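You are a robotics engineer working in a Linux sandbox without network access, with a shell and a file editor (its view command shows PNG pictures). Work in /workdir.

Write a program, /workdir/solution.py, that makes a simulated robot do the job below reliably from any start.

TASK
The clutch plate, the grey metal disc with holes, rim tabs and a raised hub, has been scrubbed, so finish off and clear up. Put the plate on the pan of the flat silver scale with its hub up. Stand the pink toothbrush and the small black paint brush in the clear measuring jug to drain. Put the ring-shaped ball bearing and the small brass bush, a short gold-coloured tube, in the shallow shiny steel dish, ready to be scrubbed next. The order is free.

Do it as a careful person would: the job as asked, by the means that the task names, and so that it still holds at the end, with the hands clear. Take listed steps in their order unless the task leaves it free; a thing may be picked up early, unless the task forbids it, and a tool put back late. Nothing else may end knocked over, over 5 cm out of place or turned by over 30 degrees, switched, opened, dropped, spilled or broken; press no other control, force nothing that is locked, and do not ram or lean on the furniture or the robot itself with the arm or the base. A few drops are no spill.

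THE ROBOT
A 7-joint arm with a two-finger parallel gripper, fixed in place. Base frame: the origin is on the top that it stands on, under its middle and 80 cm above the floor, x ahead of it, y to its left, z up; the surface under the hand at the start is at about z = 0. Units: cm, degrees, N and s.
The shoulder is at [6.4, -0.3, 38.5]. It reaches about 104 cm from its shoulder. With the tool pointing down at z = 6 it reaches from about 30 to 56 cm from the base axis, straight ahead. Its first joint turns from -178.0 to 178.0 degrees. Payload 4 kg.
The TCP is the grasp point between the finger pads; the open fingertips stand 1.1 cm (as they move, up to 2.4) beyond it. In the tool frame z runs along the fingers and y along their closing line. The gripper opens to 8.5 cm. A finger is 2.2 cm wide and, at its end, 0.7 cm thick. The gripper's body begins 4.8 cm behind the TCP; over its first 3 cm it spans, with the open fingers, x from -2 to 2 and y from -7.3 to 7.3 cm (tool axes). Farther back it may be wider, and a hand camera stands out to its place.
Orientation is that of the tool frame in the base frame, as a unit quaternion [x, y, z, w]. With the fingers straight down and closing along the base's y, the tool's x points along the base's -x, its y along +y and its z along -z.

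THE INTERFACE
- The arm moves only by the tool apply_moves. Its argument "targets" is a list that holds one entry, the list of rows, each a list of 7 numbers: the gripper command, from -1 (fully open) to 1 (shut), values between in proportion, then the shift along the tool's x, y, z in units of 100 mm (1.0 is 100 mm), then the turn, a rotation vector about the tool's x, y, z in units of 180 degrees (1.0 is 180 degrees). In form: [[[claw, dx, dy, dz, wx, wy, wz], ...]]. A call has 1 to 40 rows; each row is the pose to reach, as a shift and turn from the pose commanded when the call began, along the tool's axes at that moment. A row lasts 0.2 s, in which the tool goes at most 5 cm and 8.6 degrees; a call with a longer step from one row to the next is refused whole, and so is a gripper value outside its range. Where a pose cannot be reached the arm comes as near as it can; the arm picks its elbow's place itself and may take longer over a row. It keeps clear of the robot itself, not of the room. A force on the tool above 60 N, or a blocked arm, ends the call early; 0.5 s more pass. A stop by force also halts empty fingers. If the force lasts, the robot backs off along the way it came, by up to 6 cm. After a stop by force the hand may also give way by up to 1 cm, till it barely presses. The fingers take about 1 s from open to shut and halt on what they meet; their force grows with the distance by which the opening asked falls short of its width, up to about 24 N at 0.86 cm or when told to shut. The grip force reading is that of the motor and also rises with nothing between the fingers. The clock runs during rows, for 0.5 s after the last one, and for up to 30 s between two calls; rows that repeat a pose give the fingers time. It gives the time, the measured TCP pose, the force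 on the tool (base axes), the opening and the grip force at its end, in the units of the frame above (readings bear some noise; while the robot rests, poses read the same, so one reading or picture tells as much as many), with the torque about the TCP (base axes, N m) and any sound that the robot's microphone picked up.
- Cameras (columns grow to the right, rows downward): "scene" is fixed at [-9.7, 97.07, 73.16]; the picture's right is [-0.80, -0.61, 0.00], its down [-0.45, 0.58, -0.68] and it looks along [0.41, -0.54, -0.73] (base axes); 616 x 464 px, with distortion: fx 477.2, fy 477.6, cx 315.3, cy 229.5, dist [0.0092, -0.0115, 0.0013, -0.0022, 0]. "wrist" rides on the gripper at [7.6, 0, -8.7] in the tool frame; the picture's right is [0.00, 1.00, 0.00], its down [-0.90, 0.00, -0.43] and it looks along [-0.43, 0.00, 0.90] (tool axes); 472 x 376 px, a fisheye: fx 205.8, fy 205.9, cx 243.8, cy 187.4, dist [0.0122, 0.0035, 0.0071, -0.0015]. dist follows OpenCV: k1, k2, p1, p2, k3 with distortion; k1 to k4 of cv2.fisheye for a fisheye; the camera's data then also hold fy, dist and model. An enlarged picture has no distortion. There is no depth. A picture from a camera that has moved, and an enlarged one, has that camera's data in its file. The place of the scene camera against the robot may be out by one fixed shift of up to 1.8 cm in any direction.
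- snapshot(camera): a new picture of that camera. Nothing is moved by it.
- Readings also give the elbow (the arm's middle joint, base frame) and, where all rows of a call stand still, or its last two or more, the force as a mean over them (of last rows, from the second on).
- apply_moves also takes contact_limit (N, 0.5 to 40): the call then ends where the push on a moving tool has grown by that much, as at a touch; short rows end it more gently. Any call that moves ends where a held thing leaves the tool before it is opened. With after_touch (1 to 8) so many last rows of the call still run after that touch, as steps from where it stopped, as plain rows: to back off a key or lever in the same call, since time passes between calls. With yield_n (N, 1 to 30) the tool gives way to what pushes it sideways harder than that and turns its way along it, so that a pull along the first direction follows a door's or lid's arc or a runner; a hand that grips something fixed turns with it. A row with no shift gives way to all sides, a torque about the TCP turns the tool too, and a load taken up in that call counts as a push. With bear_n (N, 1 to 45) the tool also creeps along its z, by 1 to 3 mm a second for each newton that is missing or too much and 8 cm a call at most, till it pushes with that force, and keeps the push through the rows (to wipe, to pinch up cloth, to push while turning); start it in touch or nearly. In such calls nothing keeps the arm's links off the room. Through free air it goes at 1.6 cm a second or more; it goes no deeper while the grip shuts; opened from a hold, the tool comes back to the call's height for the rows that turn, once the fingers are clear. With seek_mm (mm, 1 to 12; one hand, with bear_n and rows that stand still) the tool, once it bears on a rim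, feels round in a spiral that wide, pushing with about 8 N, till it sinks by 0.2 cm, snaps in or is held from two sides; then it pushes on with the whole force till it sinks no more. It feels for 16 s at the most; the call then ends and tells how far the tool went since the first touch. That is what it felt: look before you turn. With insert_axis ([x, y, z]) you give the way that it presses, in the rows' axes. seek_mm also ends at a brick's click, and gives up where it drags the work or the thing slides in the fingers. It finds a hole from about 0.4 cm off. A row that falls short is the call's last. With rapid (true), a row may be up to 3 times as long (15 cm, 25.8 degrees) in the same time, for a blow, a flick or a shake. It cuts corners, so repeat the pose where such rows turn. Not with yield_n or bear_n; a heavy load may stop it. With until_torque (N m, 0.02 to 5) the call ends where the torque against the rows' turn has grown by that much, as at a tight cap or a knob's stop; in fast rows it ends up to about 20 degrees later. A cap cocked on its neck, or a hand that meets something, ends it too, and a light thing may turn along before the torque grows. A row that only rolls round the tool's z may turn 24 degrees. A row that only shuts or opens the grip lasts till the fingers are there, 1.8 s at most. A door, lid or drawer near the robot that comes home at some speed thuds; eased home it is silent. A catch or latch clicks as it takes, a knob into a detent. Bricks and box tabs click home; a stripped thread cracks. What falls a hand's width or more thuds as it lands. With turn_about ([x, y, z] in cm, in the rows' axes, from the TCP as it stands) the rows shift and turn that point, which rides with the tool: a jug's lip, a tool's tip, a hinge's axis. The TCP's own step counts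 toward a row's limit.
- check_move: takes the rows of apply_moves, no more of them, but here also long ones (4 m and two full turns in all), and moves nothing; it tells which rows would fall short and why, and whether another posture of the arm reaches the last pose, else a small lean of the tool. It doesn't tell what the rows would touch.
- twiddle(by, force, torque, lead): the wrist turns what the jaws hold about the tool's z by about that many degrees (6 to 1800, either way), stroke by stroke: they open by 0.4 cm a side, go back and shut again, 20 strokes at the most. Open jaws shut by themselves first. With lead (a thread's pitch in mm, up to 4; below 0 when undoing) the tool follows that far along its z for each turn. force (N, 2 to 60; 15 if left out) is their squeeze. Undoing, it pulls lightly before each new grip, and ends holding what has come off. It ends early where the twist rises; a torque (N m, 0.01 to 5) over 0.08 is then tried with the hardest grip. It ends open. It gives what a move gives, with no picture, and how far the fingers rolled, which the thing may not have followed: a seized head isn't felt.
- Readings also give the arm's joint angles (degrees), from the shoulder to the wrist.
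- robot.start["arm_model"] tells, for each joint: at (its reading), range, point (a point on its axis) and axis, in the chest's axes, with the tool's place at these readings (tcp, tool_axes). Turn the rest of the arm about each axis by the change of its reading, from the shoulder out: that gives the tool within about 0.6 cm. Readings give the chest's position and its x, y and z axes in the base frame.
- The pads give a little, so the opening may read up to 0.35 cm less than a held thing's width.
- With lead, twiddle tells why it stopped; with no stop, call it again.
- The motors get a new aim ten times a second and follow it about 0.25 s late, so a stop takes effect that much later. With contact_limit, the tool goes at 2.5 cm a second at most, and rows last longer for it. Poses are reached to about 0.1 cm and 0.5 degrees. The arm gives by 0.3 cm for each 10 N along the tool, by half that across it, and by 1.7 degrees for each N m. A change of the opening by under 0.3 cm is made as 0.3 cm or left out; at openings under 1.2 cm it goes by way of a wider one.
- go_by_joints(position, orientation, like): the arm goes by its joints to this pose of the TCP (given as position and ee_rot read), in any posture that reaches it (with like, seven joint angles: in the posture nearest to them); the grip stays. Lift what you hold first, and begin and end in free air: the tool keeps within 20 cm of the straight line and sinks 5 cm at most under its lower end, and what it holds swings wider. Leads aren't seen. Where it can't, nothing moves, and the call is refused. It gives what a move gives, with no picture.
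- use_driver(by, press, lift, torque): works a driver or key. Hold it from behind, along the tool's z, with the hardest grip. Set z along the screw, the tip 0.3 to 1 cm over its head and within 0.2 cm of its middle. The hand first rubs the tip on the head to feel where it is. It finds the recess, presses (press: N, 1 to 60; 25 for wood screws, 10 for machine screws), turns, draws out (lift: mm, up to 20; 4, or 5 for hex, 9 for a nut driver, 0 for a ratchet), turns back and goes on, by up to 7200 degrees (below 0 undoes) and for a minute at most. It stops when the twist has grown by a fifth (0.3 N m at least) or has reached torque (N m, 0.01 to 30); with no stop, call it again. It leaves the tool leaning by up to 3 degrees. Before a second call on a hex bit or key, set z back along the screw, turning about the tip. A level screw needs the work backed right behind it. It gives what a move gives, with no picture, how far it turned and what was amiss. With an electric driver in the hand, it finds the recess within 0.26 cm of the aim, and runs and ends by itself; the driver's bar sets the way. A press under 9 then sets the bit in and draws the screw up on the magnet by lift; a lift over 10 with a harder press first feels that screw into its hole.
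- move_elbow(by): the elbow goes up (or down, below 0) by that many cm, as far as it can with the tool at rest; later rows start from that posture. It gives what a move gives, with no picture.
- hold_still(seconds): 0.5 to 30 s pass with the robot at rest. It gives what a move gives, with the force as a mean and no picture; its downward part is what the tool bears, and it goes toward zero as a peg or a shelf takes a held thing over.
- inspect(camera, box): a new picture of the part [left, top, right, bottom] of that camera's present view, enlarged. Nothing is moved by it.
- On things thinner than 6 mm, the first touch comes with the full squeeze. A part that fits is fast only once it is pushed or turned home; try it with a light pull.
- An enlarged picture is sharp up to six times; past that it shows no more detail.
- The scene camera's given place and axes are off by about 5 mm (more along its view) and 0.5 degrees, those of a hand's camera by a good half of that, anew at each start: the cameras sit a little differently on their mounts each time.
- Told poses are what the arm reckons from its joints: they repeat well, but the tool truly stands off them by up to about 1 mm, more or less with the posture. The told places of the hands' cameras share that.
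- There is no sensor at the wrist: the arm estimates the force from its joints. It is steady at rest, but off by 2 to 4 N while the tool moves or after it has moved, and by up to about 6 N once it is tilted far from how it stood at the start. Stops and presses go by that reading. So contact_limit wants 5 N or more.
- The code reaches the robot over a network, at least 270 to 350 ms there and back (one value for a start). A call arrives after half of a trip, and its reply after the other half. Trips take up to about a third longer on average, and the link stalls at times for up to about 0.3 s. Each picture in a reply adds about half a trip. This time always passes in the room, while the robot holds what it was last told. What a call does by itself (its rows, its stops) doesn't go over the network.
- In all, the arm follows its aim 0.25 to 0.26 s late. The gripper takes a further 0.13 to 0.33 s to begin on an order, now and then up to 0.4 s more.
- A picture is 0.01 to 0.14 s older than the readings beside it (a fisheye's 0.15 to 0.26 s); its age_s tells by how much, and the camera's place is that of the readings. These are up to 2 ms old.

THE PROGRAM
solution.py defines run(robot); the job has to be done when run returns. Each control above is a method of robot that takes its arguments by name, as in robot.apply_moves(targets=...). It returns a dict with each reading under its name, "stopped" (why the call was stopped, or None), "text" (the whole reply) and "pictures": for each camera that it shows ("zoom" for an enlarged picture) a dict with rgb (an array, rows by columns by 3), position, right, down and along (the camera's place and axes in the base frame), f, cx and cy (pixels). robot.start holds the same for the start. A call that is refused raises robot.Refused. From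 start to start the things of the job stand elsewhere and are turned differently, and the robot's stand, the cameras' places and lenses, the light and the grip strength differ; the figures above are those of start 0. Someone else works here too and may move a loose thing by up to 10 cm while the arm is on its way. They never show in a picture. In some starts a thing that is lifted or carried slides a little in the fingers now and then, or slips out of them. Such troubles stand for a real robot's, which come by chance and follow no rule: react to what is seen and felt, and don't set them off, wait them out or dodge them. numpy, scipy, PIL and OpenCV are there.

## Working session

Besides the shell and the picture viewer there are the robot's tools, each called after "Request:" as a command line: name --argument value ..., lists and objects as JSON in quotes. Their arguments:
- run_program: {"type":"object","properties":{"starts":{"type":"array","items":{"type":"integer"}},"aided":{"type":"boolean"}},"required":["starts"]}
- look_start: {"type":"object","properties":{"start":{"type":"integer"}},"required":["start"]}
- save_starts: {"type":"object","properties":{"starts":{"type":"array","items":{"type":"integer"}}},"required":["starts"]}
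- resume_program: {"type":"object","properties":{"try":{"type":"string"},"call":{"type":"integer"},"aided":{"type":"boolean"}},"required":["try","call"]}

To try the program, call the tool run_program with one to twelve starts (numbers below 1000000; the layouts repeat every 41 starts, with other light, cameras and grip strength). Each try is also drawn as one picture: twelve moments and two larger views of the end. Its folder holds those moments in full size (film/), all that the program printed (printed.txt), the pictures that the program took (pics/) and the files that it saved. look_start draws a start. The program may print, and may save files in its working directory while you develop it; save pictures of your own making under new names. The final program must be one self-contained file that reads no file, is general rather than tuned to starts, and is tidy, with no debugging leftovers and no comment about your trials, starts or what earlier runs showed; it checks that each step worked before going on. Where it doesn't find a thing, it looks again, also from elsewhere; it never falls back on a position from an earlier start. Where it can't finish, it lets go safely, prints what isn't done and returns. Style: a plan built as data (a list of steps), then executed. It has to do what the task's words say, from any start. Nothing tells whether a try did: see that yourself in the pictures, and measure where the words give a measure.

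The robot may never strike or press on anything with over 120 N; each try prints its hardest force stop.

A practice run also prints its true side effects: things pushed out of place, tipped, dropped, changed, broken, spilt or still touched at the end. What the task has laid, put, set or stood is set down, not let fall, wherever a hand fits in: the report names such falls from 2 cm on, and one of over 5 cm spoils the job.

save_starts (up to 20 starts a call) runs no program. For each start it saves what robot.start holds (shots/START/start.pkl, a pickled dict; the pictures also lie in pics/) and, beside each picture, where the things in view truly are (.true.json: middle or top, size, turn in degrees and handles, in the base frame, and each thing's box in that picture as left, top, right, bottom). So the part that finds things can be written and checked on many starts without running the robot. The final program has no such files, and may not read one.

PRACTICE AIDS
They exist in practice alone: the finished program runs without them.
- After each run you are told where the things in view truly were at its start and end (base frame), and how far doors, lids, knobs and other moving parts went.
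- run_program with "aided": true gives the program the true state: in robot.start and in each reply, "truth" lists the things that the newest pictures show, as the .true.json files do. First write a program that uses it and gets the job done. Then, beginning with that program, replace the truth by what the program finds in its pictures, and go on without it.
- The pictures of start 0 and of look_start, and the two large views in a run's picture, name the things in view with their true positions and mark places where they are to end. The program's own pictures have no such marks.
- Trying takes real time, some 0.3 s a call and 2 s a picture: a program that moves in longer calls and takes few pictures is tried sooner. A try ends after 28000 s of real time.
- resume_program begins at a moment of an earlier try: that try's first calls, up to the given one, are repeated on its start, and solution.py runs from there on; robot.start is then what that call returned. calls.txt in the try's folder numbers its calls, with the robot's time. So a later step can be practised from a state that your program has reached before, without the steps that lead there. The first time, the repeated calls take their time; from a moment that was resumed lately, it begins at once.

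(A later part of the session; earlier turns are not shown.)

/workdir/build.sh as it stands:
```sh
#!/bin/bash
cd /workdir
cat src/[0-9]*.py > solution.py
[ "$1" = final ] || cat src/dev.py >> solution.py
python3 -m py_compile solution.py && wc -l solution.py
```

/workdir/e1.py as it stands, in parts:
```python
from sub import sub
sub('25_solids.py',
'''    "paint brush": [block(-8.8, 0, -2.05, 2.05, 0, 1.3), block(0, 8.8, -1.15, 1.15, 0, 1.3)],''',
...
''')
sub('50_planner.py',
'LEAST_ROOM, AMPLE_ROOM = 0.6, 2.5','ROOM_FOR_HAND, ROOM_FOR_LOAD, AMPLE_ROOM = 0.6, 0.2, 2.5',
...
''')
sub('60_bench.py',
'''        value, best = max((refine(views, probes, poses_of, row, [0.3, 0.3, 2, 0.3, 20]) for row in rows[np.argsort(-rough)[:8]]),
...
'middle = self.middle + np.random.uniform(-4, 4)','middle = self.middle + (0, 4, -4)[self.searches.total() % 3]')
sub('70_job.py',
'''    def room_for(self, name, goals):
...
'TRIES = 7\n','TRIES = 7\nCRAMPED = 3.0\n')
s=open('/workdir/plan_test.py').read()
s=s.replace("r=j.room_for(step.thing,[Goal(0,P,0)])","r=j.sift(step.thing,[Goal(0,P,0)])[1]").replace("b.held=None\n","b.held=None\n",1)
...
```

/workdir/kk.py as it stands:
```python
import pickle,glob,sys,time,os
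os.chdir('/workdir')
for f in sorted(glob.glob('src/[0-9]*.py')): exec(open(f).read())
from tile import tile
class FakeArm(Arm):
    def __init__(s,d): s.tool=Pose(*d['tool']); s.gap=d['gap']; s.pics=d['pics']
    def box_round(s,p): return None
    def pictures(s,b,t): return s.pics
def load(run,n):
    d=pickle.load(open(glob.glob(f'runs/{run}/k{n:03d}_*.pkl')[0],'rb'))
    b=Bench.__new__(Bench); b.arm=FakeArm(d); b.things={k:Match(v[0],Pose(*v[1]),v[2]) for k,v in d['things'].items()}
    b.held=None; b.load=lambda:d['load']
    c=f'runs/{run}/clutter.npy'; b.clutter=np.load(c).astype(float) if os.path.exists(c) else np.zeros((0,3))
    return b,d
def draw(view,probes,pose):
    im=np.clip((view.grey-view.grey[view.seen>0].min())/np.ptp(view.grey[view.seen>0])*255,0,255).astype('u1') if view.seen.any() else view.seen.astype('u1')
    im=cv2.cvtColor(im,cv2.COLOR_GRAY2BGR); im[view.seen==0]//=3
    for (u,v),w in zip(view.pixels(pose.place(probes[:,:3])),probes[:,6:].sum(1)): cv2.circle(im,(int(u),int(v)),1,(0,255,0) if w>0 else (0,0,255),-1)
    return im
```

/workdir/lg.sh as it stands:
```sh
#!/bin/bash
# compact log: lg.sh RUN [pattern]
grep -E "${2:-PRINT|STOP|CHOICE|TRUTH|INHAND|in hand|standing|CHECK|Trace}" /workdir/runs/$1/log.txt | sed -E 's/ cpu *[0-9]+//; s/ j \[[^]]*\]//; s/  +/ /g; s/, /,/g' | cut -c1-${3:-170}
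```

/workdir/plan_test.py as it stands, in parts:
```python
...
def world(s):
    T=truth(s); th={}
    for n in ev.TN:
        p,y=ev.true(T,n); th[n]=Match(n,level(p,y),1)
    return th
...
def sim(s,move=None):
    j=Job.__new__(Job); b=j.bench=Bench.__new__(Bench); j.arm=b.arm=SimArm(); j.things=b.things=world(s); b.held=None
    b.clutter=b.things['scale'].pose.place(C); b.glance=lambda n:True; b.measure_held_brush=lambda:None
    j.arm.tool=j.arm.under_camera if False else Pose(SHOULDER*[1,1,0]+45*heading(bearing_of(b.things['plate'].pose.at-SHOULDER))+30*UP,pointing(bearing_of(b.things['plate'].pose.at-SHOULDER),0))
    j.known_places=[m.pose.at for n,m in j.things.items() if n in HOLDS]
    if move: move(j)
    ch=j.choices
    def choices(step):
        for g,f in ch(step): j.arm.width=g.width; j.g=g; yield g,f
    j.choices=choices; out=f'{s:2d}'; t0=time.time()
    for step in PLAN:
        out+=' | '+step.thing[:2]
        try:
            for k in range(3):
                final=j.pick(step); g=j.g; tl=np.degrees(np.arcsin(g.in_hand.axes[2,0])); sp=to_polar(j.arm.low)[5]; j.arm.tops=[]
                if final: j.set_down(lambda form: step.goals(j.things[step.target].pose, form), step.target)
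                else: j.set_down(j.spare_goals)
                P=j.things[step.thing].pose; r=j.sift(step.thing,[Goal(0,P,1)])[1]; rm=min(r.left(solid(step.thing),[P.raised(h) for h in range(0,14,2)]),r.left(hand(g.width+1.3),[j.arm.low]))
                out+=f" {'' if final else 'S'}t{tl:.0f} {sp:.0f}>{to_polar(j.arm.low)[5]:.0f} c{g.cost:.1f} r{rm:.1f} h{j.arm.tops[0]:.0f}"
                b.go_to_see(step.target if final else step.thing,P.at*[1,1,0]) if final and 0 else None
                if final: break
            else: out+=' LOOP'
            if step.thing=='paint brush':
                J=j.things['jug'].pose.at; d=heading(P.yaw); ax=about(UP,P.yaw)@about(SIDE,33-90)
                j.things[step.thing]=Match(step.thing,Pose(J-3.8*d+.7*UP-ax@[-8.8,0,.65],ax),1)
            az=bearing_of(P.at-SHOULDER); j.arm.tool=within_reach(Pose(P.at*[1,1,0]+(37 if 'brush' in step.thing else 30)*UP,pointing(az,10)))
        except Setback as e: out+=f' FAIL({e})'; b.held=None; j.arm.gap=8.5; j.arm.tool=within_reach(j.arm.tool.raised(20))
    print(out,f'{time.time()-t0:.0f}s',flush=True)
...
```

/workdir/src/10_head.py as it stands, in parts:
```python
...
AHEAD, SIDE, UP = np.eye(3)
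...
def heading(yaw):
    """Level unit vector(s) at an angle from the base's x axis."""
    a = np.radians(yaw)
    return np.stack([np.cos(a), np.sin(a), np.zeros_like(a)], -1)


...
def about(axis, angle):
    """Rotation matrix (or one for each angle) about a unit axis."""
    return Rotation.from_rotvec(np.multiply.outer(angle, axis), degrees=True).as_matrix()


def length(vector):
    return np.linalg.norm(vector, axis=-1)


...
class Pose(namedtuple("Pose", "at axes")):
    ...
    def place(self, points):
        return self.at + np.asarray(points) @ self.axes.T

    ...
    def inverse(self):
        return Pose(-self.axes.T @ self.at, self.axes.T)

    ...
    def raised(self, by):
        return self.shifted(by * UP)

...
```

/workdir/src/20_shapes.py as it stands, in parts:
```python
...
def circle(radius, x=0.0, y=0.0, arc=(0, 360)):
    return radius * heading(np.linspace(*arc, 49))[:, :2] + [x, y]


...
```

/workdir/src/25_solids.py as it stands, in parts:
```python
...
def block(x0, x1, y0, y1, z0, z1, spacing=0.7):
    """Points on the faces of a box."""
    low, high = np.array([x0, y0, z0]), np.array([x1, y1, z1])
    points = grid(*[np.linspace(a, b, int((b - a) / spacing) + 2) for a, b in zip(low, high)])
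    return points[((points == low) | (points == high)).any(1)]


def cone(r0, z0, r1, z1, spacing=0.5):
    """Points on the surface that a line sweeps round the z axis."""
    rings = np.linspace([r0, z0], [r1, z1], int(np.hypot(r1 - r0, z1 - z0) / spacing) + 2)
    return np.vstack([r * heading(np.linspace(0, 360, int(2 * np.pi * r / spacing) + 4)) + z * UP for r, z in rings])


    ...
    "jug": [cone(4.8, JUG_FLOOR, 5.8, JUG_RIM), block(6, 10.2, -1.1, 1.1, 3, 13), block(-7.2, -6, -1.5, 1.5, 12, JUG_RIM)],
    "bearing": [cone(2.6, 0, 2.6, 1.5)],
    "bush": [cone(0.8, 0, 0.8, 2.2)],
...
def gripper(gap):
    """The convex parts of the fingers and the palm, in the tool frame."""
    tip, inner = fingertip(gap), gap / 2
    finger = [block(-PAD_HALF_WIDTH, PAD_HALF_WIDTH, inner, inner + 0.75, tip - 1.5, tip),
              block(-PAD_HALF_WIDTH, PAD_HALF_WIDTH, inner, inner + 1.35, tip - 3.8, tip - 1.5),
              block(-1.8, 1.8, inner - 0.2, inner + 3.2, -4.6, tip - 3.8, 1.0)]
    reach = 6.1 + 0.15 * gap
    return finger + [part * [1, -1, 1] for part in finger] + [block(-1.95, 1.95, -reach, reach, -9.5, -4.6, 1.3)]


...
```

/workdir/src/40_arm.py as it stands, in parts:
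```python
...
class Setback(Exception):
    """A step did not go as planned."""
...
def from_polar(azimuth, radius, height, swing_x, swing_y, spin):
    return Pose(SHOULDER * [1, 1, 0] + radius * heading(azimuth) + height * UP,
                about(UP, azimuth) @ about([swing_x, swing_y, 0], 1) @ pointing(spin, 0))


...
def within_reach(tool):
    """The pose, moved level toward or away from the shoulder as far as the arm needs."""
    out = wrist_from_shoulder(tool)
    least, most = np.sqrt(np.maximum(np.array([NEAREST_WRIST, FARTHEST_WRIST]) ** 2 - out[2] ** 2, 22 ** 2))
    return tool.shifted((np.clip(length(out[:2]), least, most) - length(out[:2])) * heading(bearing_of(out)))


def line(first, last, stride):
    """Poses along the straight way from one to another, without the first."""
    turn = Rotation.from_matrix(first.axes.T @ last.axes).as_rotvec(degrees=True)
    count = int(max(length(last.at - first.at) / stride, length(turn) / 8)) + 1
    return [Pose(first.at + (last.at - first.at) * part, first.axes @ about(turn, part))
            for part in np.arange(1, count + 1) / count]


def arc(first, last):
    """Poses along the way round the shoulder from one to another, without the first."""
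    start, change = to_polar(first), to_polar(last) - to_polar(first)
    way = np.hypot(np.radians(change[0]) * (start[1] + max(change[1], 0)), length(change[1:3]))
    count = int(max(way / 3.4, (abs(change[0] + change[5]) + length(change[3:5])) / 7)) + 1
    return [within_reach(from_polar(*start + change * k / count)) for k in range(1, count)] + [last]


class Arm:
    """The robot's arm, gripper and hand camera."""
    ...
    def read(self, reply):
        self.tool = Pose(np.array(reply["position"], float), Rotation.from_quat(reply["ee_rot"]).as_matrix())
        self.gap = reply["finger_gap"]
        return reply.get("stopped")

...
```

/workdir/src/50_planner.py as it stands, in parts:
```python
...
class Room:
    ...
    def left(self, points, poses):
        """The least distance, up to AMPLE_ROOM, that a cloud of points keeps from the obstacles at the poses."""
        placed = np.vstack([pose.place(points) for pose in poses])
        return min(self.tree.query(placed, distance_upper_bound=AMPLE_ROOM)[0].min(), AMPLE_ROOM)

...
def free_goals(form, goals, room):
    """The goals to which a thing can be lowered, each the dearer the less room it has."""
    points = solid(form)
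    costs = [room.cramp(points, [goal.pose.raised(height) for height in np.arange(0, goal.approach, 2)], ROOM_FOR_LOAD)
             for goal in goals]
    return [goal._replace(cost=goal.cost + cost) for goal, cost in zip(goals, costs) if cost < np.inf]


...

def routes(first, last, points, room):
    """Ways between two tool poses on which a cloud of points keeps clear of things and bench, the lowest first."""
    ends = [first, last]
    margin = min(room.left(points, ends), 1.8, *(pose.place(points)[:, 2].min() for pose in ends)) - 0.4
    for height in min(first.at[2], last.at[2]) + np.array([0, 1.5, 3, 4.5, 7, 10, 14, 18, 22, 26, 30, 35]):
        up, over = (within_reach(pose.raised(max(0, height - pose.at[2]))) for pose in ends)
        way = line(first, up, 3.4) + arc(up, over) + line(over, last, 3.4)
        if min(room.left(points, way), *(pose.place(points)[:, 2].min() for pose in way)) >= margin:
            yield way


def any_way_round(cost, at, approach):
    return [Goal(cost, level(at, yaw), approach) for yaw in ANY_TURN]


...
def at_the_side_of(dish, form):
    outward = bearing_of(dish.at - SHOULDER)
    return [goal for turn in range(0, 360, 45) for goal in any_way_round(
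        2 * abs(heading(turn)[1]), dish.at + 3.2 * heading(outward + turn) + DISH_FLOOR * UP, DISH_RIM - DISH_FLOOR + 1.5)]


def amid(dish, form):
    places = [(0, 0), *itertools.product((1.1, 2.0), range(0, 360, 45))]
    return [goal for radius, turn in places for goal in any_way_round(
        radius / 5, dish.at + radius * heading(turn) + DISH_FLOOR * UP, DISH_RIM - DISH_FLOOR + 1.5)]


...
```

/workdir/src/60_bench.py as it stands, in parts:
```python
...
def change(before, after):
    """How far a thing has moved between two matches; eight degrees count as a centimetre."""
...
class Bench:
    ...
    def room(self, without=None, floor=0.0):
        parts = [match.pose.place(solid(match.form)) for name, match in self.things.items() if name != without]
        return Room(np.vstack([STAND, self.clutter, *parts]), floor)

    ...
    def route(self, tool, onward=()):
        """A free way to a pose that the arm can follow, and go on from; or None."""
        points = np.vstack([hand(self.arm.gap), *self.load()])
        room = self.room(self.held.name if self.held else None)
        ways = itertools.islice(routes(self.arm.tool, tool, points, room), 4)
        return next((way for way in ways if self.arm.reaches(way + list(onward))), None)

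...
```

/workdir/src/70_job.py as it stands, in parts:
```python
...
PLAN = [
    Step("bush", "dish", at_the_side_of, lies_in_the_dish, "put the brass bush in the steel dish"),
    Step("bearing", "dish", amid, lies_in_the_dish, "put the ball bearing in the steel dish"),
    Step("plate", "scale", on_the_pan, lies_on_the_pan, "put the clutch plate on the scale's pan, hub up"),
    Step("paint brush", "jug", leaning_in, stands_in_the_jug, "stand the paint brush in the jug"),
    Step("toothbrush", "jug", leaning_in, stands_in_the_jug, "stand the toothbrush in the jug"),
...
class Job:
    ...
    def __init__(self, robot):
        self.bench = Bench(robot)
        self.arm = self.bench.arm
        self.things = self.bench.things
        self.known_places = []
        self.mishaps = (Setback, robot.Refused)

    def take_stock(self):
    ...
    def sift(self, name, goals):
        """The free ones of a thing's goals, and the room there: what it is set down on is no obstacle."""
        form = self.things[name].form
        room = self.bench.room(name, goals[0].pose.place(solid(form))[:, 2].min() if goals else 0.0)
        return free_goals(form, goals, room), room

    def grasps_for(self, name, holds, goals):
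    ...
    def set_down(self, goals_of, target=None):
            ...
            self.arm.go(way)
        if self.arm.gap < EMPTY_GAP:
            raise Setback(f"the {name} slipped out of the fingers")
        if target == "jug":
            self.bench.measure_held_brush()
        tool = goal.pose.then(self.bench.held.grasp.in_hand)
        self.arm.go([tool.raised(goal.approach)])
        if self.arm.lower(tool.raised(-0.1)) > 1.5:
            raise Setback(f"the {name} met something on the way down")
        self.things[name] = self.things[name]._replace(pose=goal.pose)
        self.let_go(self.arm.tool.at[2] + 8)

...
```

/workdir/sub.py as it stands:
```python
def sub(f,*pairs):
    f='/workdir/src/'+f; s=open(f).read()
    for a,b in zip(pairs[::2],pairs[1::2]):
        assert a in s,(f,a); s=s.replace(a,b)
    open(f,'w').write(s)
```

View /workdir/my/a.png

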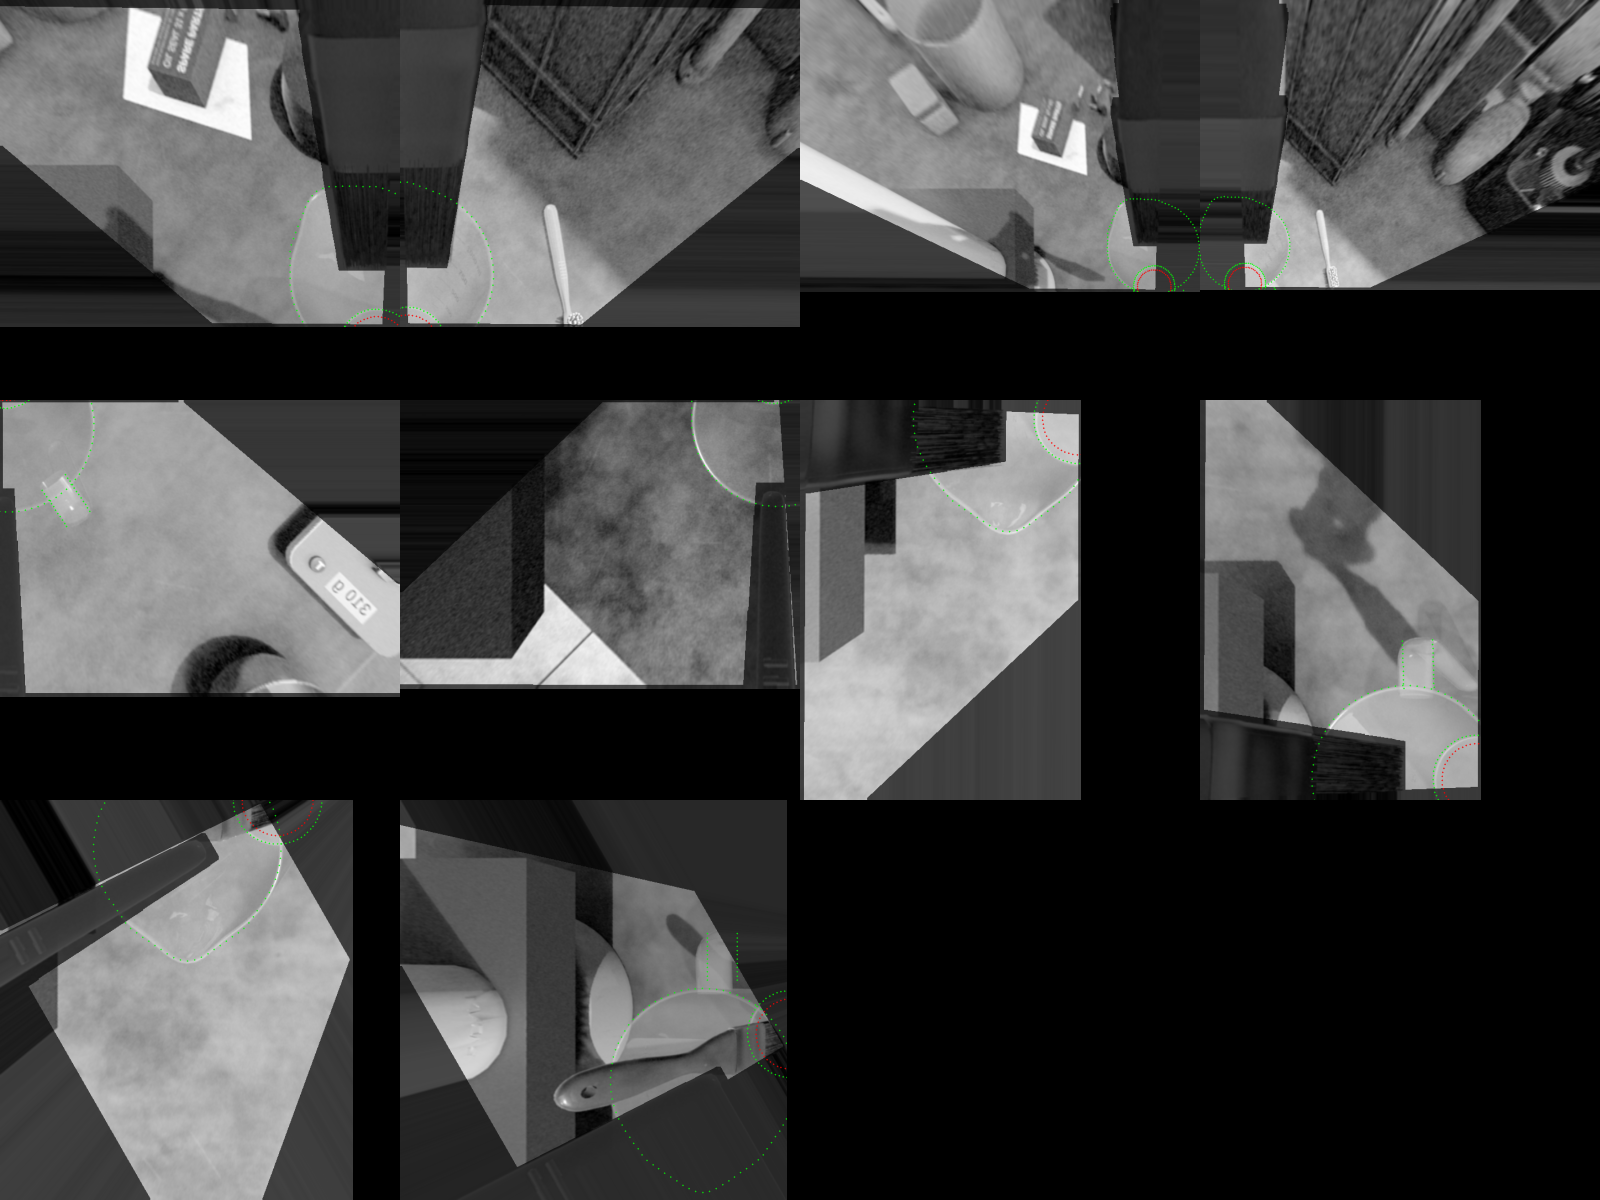

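Request:
run_program --starts '[5,7,2,35]' --aided true

```text
start 5: the program ran to its end; ended at 1055 s after 571 calls; force stops 0; side effects: none; picture: runs/014_start5/film.png
truly, at the start (base frame, cm): clutch plate middle [19.2, -68.4, 1.7], turned -154.0 degrees; parts scale pan top [24.9, -88.2, 1.8], turned 135.0 degrees; toothbrush middle [-1.5, -60.8, 0.7], turned -10.0 degrees; measuring jug middle [0.8, -36.9, 7.3], turned -47.0 degrees; oil brush middle [1.9, -81.0, 0.7], turned -129.0 degrees; ball bearing middle [29.6, -61.2, 0.8], turned 64.0 degrees; bolt dish middle [47.6, -77.1, 2.1], turned -51.0 degrees; brass bush middle [14.1, -45.6, 1.1], turned -100.0 degrees; fan cowl middle [-24.0, -38.2, 2.3], turned 165.0 degrees
truly, at the end (base frame, cm): clutch plate middle [24.8, -88.0, 3.5], turned -154.0 degrees; parts scale pan top [24.9, -88.2, 1.8], turned 135.0 degrees; toothbrush middle [-0.9, -34.4, 8.6], turned 43.0 degrees; measuring jug middle [0.8, -36.9, 7.3], turned -47.0 degrees; oil brush middle [1.8, -34.2, 8.7], turned -150.0 degrees; ball bearing middle [6.2, -53.2, 0.8], turned 150.0 degrees; bolt dish middle [47.6, -77.2, 2.1], turned -51.0 degrees; brass bush middle [49.0, -80.2, 2.5], turned -40.0 degrees
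truly, parts that move: parts scale tare button slides from 0 (shut) to 2 (open) mm: -0 at the start, -0 to -0 on the way, -0 at the end
Setback: the bearing met something on the way down.
Setback: the bearing met something on the way down.
Setback: the bearing met something on the way down.
Setback: the bearing met something on the way down.
Setback: the bearing met something on the way down.
Setback: the bearing met something on the way down.
Setback: the bearing met something on the way down.
Done: put the brass bush in the steel dish
NOT DONE: put the ball bearing in the steel dish
Done: put the clutch plate on the scale's pan, hub up
Done: stand the paint brush in the jug
Done: stand the toothbrush in the jug

start 7: the program ran to its end; ended at 447 s after 260 calls; force stops 0; side effects: none; picture: runs/014_start7/film.png
truly, at the start (base frame, cm): clutch plate middle [62.1, -36.1, 1.7], turned 113.0 degrees; parts scale pan top [80.0, -44.8, 1.8], turned 180.0 degrees; toothbrush middle [41.9, -44.1, 0.7], turned 35.0 degrees; measuring jug middle [26.5, -29.0, 7.3], turned 180.0 degrees; oil brush middle [49.6, -61.0, 0.7], turned -66.0 degrees; ball bearing middle [65.0, -17.9, 0.8], turned 142.0 degrees; bolt dish middle [86.3, -16.3, 2.1], turned -65.0 degrees; brass bush middle [23.6, -18.9, 1.1], turned 127.0 degrees
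truly, at the end (base frame, cm): clutch plate middle [79.9, -44.8, 3.5], turned 113.0 degrees; parts scale pan top [80.0, -44.8, 1.8], turned 180.0 degrees; toothbrush middle [28.9, -29.0, 8.6], turned 52.0 degrees; measuring jug middle [26.5, -29.0, 7.3], turned 180.0 degrees; oil brush middle [27.9, -26.6, 8.6], turned -87.0 degrees; ball bearing middle [84.4, -16.4, 2.2], turned 157.0 degrees; bolt dish middle [86.3, -16.3, 2.1], turned -65.0 degrees; brass bush middle [89.5, -17.0, 2.5], turned -129.0 degrees
truly, parts that move: parts scale tare button slides from 0 (shut) to 2 (open) mm: -0 at the start, -0 to -0 on the way, -0 at the end
Done: put the brass bush in the steel dish
Done: put the ball bearing in the steel dish
Done: put the clutch plate on the scale's pan, hub up
Done: stand the paint brush in the jug
Done: stand the toothbrush in the jug

start 2: the program ran to its end; ended at 558 s after 294 calls; force stops 0; side effects: none; picture: runs/014_start2/film.png
truly, at the start (base frame, cm): clutch plate middle [72.3, 15.5, 1.7], turned -55.0 degrees; parts scale pan top [88.2, 24.9, 1.8], turned -135.0 degrees; toothbrush middle [60.8, -1.5, 0.7], turned 80.0 degrees; measuring jug middle [36.8, 1.4, 7.3], turned 48.0 degrees; oil brush middle [74.5, -12.4, 0.7], turned -175.0 degrees; ball bearing middle [56.5, 16.1, 0.8], turned -143.0 degrees; bolt dish middle [73.8, 45.7, 2.1], turned -170.0 degrees; brass bush middle [47.3, -1.3, 1.1], turned 137.0 degrees; fan cowl middle [38.2, -24.0, 2.3], turned -105.0 degrees
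truly, at the end (base frame, cm): clutch plate middle [88.1, 24.6, 3.5], turned -54.0 degrees; parts scale pan top [88.2, 24.9, 1.8], turned -135.0 degrees; toothbrush middle [36.1, 1.4, 8.6], turned 131.0 degrees; measuring jug middle [36.8, 1.4, 7.3], turned 48.0 degrees; oil brush middle [33.3, 0.6, 8.7], turned 3.0 degrees; ball bearing middle [72.7, 44.0, 2.2], turned -113.0 degrees; bolt dish middle [73.8, 45.7, 2.1], turned -170.0 degrees; brass bush middle [76.8, 47.2, 2.5], turned 48.0 degrees
truly, parts that move: parts scale tare button slides from 0 (shut) to 2 (open) mm: -0 at the start, -0 to -0 on the way, -0 at the end
Done: put the brass bush in the steel dish
Done: put the ball bearing in the steel dish
Done: put the clutch plate on the scale's pan, hub up
Done: stand the paint brush in the jug
Done: stand the toothbrush in the jug

start 35: the program ran to its end; ended at 511 s after 288 calls; force stops 0; side effects: none; picture: runs/014_start35/film.png
truly, at the start (base frame, cm): clutch plate middle [71.6, 13.2, 1.7], turned 49.0 degrees; parts scale pan top [88.2, 24.9, 1.8], turned -135.0 degrees; toothbrush middle [60.8, -1.5, 0.7], turned 80.0 degrees; measuring jug middle [45.4, 4.1, 7.3], turned -134.0 degrees; oil brush middle [89.0, 4.3, 0.7], turned -149.0 degrees; ball bearing middle [61.4, 22.6, 0.8], turned -102.0 degrees; bolt dish middle [69.1, 45.8, 2.1], turned 2.0 degrees; brass bush middle [38.3, 9.4, 1.1], turned -6.0 degrees
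truly, at the end (base frame, cm): clutch plate middle [88.7, 24.9, 3.5], turned 50.0 degrees; parts scale pan top [88.2, 24.9, 1.8], turned -135.0 degrees; toothbrush middle [45.7, 5.3, 8.5], turned 140.0 degrees; measuring jug middle [45.4, 4.1, 7.3], turned -134.0 degrees; oil brush middle [43.6, 5.2, 8.8], turned 0.0 degrees; ball bearing middle [67.4, 44.4, 2.2], turned -73.0 degrees; bolt dish middle [69.1, 45.8, 2.1], turned 2.0 degrees; brass bush middle [71.9, 45.5, 2.5], turned 42.0 degrees
truly, parts that move: parts scale tare button slides from 0 (shut) to 2 (open) mm: -0 at the start, -0 to -0 on the way, -0 at the end
Done: put the brass bush in the steel dish
Done: put the ball bearing in the steel dish
Done: put the clutch plate on the scale's pan, hub up
Done: stand the paint brush in the jug
Done: stand the toothbrush in the jug
```

```bash
cd /workdir; ./lg.sh 014_start5 "CHOICE|STOP|PRINT|cl |CHECK" | sed -n 6,32p; for r in 5 7 2 35; do ./lg.sh 014_start$r "standing|in hand|CHECK|STOP|match.*jug.*0\.[0-3][0-9] at" 120 | grep -v STOP; done
```

```text
[ 96 162s] CHOICE bearing final cost 2.56 tilt 40 at [-0.2,0.8,2.4] width 5.2
[102 174s] move 7cl [29.3,-60.4,4.4] gap 7.64 0N Fz -1.5 
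[103 178s] move 11cl [29.3,-60.4,2.5] gap 7.64 0N Fz -1.0 
[113 192s] move 7cl [48.3,-78.2,6.1] gap 5.21 24N Fz -0.1 INHAND [0.07,0.1,-0.15] tilt 0/0
[114 194s] move 12cl [48.3,-78.2,6.1] gap 5.21 25N Fz 0.6 INHAND [0.06,0.1,-0.14] tilt 1/0 STOP stopped in row 4: the force on the tool changed by as much a
[114 194s] PRINT Setback: the bearing met something on the way down.
[120 207s] move 13cl [21.2,-52.7,2.5] gap 5.21 24N Fz 0.1 INHAND [-0.04,0.08,-0.01] tilt 0/0
[126 218s] CHOICE bearing final cost 2.56 tilt 40 at [-0.2,0.8,2.4] width 5.2
[132 230s] move 7cl [21.3,-52.7,4.4] gap 7.64 0N Fz -1.8 
[133 232s] move 11cl [21.3,-52.7,2.4] gap 7.64 0N Fz -2.2 
[143 248s] move 7cl [48.3,-78.3,6.1] gap 5.21 25N Fz 1.8 INHAND [-0.08,0.08,-0.11] tilt 0/0
[144 249s] move 12cl [48.3,-78.4,6.1] gap 5.21 24N Fz -1.6 INHAND [0.01,0.1,-0.11] tilt 0/0 STOP stopped in row 5: the force on the tool changed by as much a
[144 249s] PRINT Setback: the bearing met something on the way down.
[150 262s] move 13cl [21.2,-52.7,2.5] gap 5.21 25N Fz 0.7 INHAND [-0.07,0.06,0.01] tilt 0/0
[156 272s] CHOICE bearing final cost 2.56 tilt 40 at [-0.2,0.8,2.4] width 5.2
[162 284s] move 8cl [21.2,-52.6,4.4] gap 7.6 0N Fz -2.8 
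[163 287s] move 10cl [21.2,-52.7,2.4] gap 7.6 0N Fz -2.5 
[173 302s] move 7cl [48.3,-78.3,6.0] gap 5.21 25N Fz 0.9 INHAND [-0.0,0.12,-0.08] tilt 1/1
[174 304s] move 12cl [48.3,-78.3,6.0] gap 5.21 24N Fz -1.6 INHAND [0.03,0.08,-0.08] tilt 1/1 STOP stopped in row 5: the force on the tool changed by as much a
[174 304s] PRINT Setback: the bearing met something on the way down.
[180 317s] move 13cl [21.1,-52.7,2.5] gap 5.21 24N Fz -1.4 INHAND [-0.09,0.0,0.01] tilt 0/0
[186 328s] CHOICE bearing final cost 2.56 tilt 40 at [-0.2,0.8,2.4] width 5.2
[192 339s] move 8cl [21.2,-52.7,4.3] gap 7.6 0N Fz -1.0 
[193 342s] move 10cl [21.2,-52.7,2.5] gap 7.6 0N Fz -3.8 
[203 357s] move 7cl [48.4,-78.3,6.1] gap 5.21 25N Fz 1.3 INHAND [-0.06,0.1,-0.07] tilt 0/0
[204 359s] move 12cl [48.3,-78.3,6.1] gap 5.21 25N Fz -0.5 INHAND [-0.06,0.02,-0.06] tilt 0/0 STOP stopped in row 4: the force on the tool changed by as much a
[204 359s] PRINT Setback: the bearing met something on the way down.
[352 631s] in hand 34 ([0.0,-0.02,0.0],[0.0,-0.0,1.5])
[371 673s] standing 36 paint brush 0.74 at [2.2,-33.7,8.3] yaw 29 lean 22 | err [0.36,0.42] yaw -2 z 8.7 tilt 69
[391 714s] in hand 39 ([-0.22,-0.0,-0.18],[0.0,-1.5,-0.0])
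[410 758s] standing 41 toothbrush 0.82 at [-0.5,-34.1,8.3] yaw 45 lean 31 | err [0.36,0.32] yaw 2 z 8.6 tilt 58
[559 1035s] standing 59 paint brush 0.59 at [2.2,-33.7,8.3] yaw 29 lean 22 | err [0.38,0.48] yaw -1 z 8.7 tilt 69
[571 1054s] standing 61 toothbrush 0.81 at [-0.6,-34.1,8.3] yaw 45 lean 31 | err [0.31,0.29] yaw 2 z 8.6 tilt 58
[163 265s] in hand 16 ([0.06,-0.0,-0.33],[0.0,-3.0,-0.0])
[182 305s] standing 18 paint brush 0.63 at [28.0,-25.8,8.3] yaw 93 lean 22 | err [0.14,0.85] yaw 0 z 8.6 tilt 67
[202 346s] in hand 21 ([0.0,0.15,0.0],[0.0,0.0,0.0])
[221 388s] standing 23 toothbrush 0.80 at [29.8,-28.7,8.2] yaw 51 lean 31 | err [0.85,0.33] yaw -1 z 8.6 tilt 58
[248 428s] standing 31 paint brush 0.61 at [28.1,-25.9,8.1] yaw 94 lean 24 | err [0.2,0.74] yaw 1 z 8.6 tilt 67
[260 447s] standing 33 toothbrush 0.80 at [29.5,-28.8,8.2] yaw 51 lean 31 | err [0.6,0.25] yaw -1 z 8.6 tilt 58
[197 375s] in hand 19 ([0.0,-0.02,0.0],[0.0,-0.0,1.5])
[216 416s] standing 21 paint brush 0.48 at [32.5,0.3,8.4] yaw -172 lean 20 | err [-0.77,-0.34] yaw 5 z 8.7 tilt 69
[236 455s] in hand 24 ([0.0,0.3,0.0],[0.0,0.0,0.0])
[255 497s] standing 26 toothbrush 0.82 at [35.7,2.1,8.2] yaw 130 lean 32 | err [-0.41,0.7] yaw -1 z 8.6 tilt 62
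[282 538s] standing 34 paint brush 0.50 at [32.6,-0.2,8.4] yaw -178 lean 21 | err [-0.67,-0.81] yaw -1 z 8.7 tilt 69
[294 557s] standing 36 toothbrush 0.83 at [35.6,2.0,8.2] yaw 132 lean 31 | err [-0.46,0.63] yaw 1 z 8.6 tilt 62
[191 337s] in hand 18 ([-0.04,-0.02,0.34],[0.0,3.0,1.5])
[210 376s] standing 20 paint brush 0.54 at [42.8,5.8,8.6] yaw -177 lean 18 | err [-0.84,0.57] yaw 3 z 8.8 tilt 70
[230 414s] in hand 23 ([0.0,0.15,0.0],[0.0,0.0,0.0])
[249 456s] standing 25 toothbrush 0.93 at [45.7,5.0,8.1] yaw 143 lean 34 | err [0.02,-0.3] yaw 3 z 8.5 tilt 95
[276 493s] standing 33 paint brush 0.56 at [43.1,5.8,8.3] yaw 179 lean 22 | err [-0.46,0.6] yaw -1 z 8.8 tilt 70
[288 510s] standing 35 toothbrush 0.93 at [45.7,5.0,8.1] yaw 143 lean 34 | err [-0.01,-0.31] yaw 3 z 8.5 tilt 95
```

```bash
cd /workdir && cat > e2.py <<'E'
from sub import sub
sub('25_solids.py','"bearing": [cone(2.6, 0, 2.6, 1.5)],','"bearing": [np.vstack([cone(0, 0, 2.6, 0), cone(2.6, 0, 2.6, 1.5)])],')
sub('50_planner.py',
'''    return [goal for turn in range(0, 360, 45) for goal in any_way_round(
        2 * abs(heading(turn)[1]), dish.at + 3.2 * heading(outward + turn)''','''    return [goal for turn in range(0, 360, 45) for goal in any_way_round(
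        2 * abs(heading(turn)[1]), dish.at + 3.8 * heading(outward + turn)''',
'''    places = [(0, 0), *itertools.product((1.1, 2.0), range(0, 360, 45))]
''','''    places = [(0, 0), *itertools.product((0.6, 1.2, 1.9), range(0, 360, 30))]
''')
sub('70_job.py',
'''        return free_goals(form, goals, room), room
''','''        goals = [goal._replace(cost=goal.cost + 3 * sum(length(goal.pose.at - at) < 1 for at in self.blocked)) for goal in goals]
        return free_goals(form, goals, room), room
''',
'''        self.known_places = []
''','''        self.known_places = []
        self.blocked = []
''',
'''            raise Setback(f"the {name} met something on the way down")
''','''            self.blocked.append(goal.pose.at)
            raise Setback(f"the {name} met something on the way down")
''')
s=open('plan_test.py').read().replace("j.things=b.things=world(s);","j.blocked=[]; j.things=b.things=world(s);").replace("for step in PLAN:","for step in PLAN[:int(os.environ.get('N',5))]:").replace("LEAN","")
s=s.replace("P.yaw)@about(SIDE,33-90)","P.yaw)@about(SIDE,21-90)").replace("J-3.8*d","J+.1*d")
open('plan_test.py','w').write(s)
E
python3 e2.py; (N=2 python3 plan_test.py "[5,7,2,11,39,0,1]" & N=2 python3 plan_test.py "[35,34,6,22,26,40,25]"; wait)
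```

```text
35 | bu t-24 112>146 c2.3 r0.8 h19 | be t10 -4>-6 c0.2 r1.2 h8 7s
 5 | bu t40 -51>2 c2.7 r1.1 h8 | be St0 -2>-0 c0.0 r2.5 h5 St0 -0>-0 c0.0 r2.5 h5 St0 -0>-0 c0.0 r2.5 h5 LOOP 9s
 7 | bu t40 -83>-4 c3.5 r1.1 h19 | be t18 -6>12 c0.5 r0.9 h8 5s
34 | bu t0 34>-7 c0.1 r0.9 h8 | be t0 -21>-21 c0.4 r1.3 h8 10s
 2 | bu t18 124>11 c1.6 r0.6 h8 | be t26 4>-4 c1.1 r1.0 h8 4s
11 | bu t18 43>10 c0.6 r0.6 h8 | be t26 7>-5 c1.1 r1.0 h8 4s
 6 | bu t0 7>1 c0.0 r1.0 h8 | be t0 -7>-13 c0.0 r1.3 h8 7s
39 | bu t40 -73>-5 c2.8 r1.1 h8 | be t18 3>-5 c0.5 r0.9 h8 4s
22 | bu t0 3>-4 c0.0 r1.0 h8 | be t0 -2>11 c0.0 r1.3 h8 10s
 0 | bu t0 -52>-6 c0.2 r0.9 h8 | be t10 -7>9 c0.2 r1.4 h8 9s
26 | bu t10 -56>-3 c0.3 r0.9 h8 | be t18 -5>-3 c0.5 r1.2 h8 5s
 1 | bu t0 2>-4 c0.0 r1.0 h8 | be t10 16>-4 c0.2 r1.4 h8 8s
40 | bu t0 8>2 c0.0 r1.0 h8 | be t0 18>16 c0.6 r1.3 h8 9s
25 | bu t10 -56>-6 c0.6 r0.9 h8 | be t18 5>9 c0.5 r1.2 h8 4s
```

```bash
cd /workdir && cat > e2.py <<'E'
from sub import sub
sub('25_solids.py','''              block(-1.8, 1.8, inner - 0.2, inner + 3.2, -4.6, tip - 3.8, 1.0)]''',
'''              block(-1.9, 1.9, inner - 0.2, inner + 1.4, -4.6, tip - 3.8, 1.0),
              block(-1.4, 1.4, inner + 1.4, inner + 3.2, -4.6, tip - 4.5, 1.0)]''')
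E
python3 e2.py; cat > t9.py <<'E'
from kk import *
st=pickle.load(open('shots/1/start.pkl','rb'))
class R: start=st
a=Arm(R); im=cv2.resize(np.clip(255*(st['pictures']['wrist']['rgb'][...,::-1]/255.)**.6,0,255).astype('u1'),None,fx=4,fy=4,interpolation=cv2.INTER_CUBIC)
def proj(p):
    x,y,z=a.mount.inverse().place(p).T; an=np.arctan2(np.hypot(x,y),z); r=an*np.polyval([*a.lens["dist"][::-1],1],an**2)/np.hypot(x,y)
    return (np.c_[x,y]*r[:,None]*a.lens['f']+[a.lens['cx'],a.lens['cy']]+.5)*4
for part,c in zip(gripper(8.5)[:4],[(0,255,0),(0,255,255),(255,128,0),(0,0,255)]):
    lo,hi=part.min(0),part.max(0); e=part[((part==lo)|(part==hi)).sum(1)>=2]
    for u,v in proj(e): cv2.circle(im,(int(u),int(v)),2,c,-1)
cv2.imwrite('my/a.png',im[800:,300:1700])
E
python3 t9.py; (N=2 python3 plan_test.py "[5,7,2,11,39,0,1]" & N=2 python3 plan_test.py "[35,34,6,22,26,40,25]"; wait)
```

```text
 5 | bu t40 -36>2 c2.6 r1.1 h8 | be t33 -2>2 c1.7 r0.8 h8 3s
35 | bu t-24 112>146 c2.3 r0.8 h19 | be t10 -4>-6 c0.2 r1.3 h8 6s
 7 | bu t40 -83>-4 c3.0 r1.1 h19 | be t18 -6>12 c0.5 r1.5 h8 3s
 2 | bu t18 124>11 c1.6 r0.6 h8 | be t26 4>-4 c1.1 r1.6 h8 4s
11 | bu t18 43>-5 c0.6 r0.6 h8 | be t26 7>-5 c1.1 r1.5 h8 3s
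34 | bu t0 34>-7 c0.1 r0.9 h8 | be t0 -21>8 c0.1 r1.6 h8 9s
39 | bu t40 -73>-5 c2.8 r1.1 h8 | be t18 3>-5 c0.5 r1.1 h8 4s
 6 | bu t0 7>1 c0.0 r1.1 h8 | be t0 -7>-14 c0.0 r1.6 h8 8s
 0 | bu t0 -52>-6 c0.1 r0.9 h8 | be t10 -7>9 c0.2 r1.6 h8 7s
22 | bu t0 3>-4 c0.0 r1.0 h8 | be t0 -2>11 c0.0 r1.6 h8 7s
 1 | bu t0 2>-4 c0.0 r1.0 h8 | be t10 16>-4 c0.2 r1.6 h8 6s
26 | bu t10 -56>-3 c0.3 r0.9 h8 | be t18 -5>-3 c0.5 r1.6 h8 5s
40 | bu t0 8>2 c0.0 r1.0 h8 | be t-12 18>17 c0.2 r1.6 h8 7s
25 | bu t10 -56>-6 c0.6 r0.9 h8 | be t18 5>9 c0.5 r1.6 h8 4s
```

View /workdir/my/a.png

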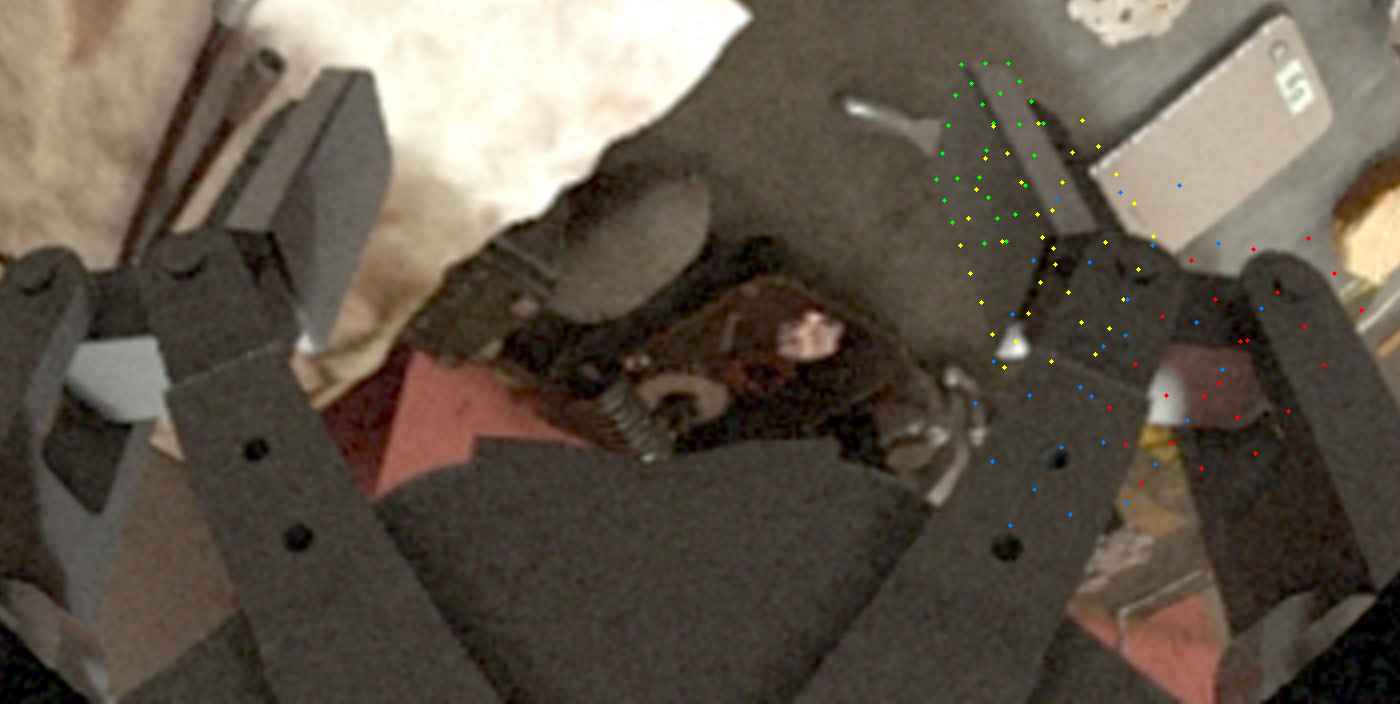

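```bash
cd /workdir && cat > e2.py <<'E'
from sub import sub
sub('50_planner.py','dish.at + 3.8 * heading','dish.at + 3.6 * heading',
'''    for height in min(first.at[2], last.at[2]) + np.array([0, 1.5, 3, 4.5, 7, 10, 14, 18, 22, 26, 30, 35]):
        up, over = (within_reach(pose.raised(max(0, height - pose.at[2]))) for pose in ends)
        way = line(first, up, 3.4) + arc(up, over) + line(over, last, 3.4)
        if min(room.left(points, way), *(pose.place(points)[:, 2].min() for pose in way)) >= margin:
''','''    choices = itertools.product((0, 1.5, 3, 4.5, 7, 10, 14, 18, 22, 26, 30, 35), (0, 1, -1) if laden else (0,))
    for rise, bend in sorted(choices, key=lambda choice: choice[0] + 4 * abs(choice[1])):
        height = min(first.at[2], last.at[2]) + rise
        up, over = (within_reach(pose.raised(max(0, height - pose.at[2]))) for pose in ends)
        way = line(first, up, 3.4) + arc(up, over, bend) + line(over, last, 3.4)
        if min(room.left(points, way), *(pose.place(points)[:, 2].min() for pose in way)) >= margin:
''',
'''def routes(first, last, points, room):
    """Ways between two tool poses on which a cloud of points keeps clear of things and bench, the lowest first."""''',
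'''def routes(first, last, points, room, laden):
    """Ways between two tool poses on which a cloud of points keeps clear of things and bench, the lowest first.

    A laden hand rather goes round an obstacle than high over it.
    """''')
sub('40_arm.py','''def arc(first, last):
    """Poses along the way round the shoulder from one to another, without the first."""''',
'''def arc(first, last, bend):
    """Poses along the way round the shoulder from one to another, without the first.

    With a bend of 1 the arm turns first and reaches later; with -1 it is the other way round.
    """''',
'''    count = int(max(way / 3.4, (abs(change[0] + change[5]) + length(change[3:5])) / 7)) + 1
    return [within_reach(from_polar(*start + change * k / count)) for k in range(1, count)] + [last]
''','''    count = int(max(way / 3.4, (abs(change[0] + change[5]) + length(change[3:5])) / 7) * (1 + abs(bend) / 2)) + 1
    parts = np.arange(1, count)[:, None] / count
    parts = parts + bend * parts * (1 - parts) * [1, -1, 0, -1, -1, 0]
    return [within_reach(from_polar(*start + change * part)) for part in parts] + [last]
''')
sub('60_bench.py','routes(self.arm.tool, tool, points, room), 4)','routes(self.arm.tool, tool, points, room, bool(self.held)), 5)')
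E
python3 e2.py; (N=1 python3 plan_test.py "range(0,41,2)" & N=1 python3 plan_test.py "range(1,41,2)"; wait) | sort -n | awk '{printf "%s; ", $0} NR%3==0{print ""}' | sed 's/| bu //g'
```

```text
 0 t0 -52>-6 c0.1 r1.1 h8 2s;  1 t0 2>-4 c0.0 r1.2 h8 2s;  2 t26 125>-4 c1.9 r1.1 h10 2s; 
 3 t0 -7>-4 c0.0 r1.2 h8 3s;  4 t0 7>-2 c0.0 r1.2 h8 2s;  5 t40 -36>2 c2.6 r1.3 h8 1s; 
 6 t0 7>1 c0.0 r1.2 h8 2s;  7 t33 -83>-4 c2.6 r1.1 h8 1s;  8 t0 5>-2 c0.0 r1.2 h8 2s; 
 9 t0 6>-2 c0.0 r1.2 h8 2s; 10 t0 -1>-3 c0.4 r1.2 h8 2s; 11 t33 43>-5 c1.8 r1.1 h8 1s; 
12 t0 3>-4 c0.0 r1.2 h8 2s; 13 t0 1>-4 c0.0 r1.2 h8 2s; 14 t26 78>-6 c1.5 r1.0 h12 2s; 
15 t0 7>-4 c0.0 r1.2 h8 2s; 16 t0 77>-2 c0.3 r1.2 h8 3s; 17 t10 1>-4 c0.2 r1.0 h8 1s; 
18 t0 -2>-4 c0.0 r1.2 h8 2s; 19 t0 -3>-5 c0.0 r1.2 h8 2s; 20 t0 -3>-5 c0.0 r1.1 h8 2s; 
21 t10 4>-4 c0.2 r1.0 h8 1s; 22 t0 3>-4 c0.0 r1.2 h8 2s; 23 t10 -79>-7 c0.5 r1.0 h8 2s; 
24 t18 -83>-6 c1.2 r1.0 h8 2s; 25 t10 -56>-6 c0.6 r1.0 h8 1s; 26 t10 -56>-3 c0.3 r1.0 h8 1s; 
27 t0 -7>0 c0.0 r1.3 h8 2s; 28 t0 4>-3 c0.0 r1.2 h8 2s; 29 t0 1>-6 c0.1 r1.1 h8 2s; 
30 t0 51>1 c0.1 r1.3 h8 2s; 31 t0 -4>-4 c0.0 r1.2 h8 2s; 32 t10 9>-5 c0.2 r1.0 h8 2s; 
33 t0 -71>-5 c0.3 r1.2 h8 3s; 34 t0 34>-7 c0.1 r1.1 h8 3s; 35 t-24 112>146 c2.3 r0.9 h8 1s; 
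36 t0 3>-5 c0.0 r1.1 h8 2s; 37 t10 -6>-5 c0.2 r1.0 h8 1s; 38 t0 -1>-2 c0.0 r1.2 h8 2s; 
39 t33 -88>-5 c2.2 r1.1 h10 1s; 40 t0 8>2 c0.0 r1.2 h8 2s; 
```

```bash
cd /workdir && ./build.sh && (nohup nice python3 plan_test.py "range(41)" > /tmp/plan_all.txt 2>&1 &)
```

```text
1300 solution.py
```

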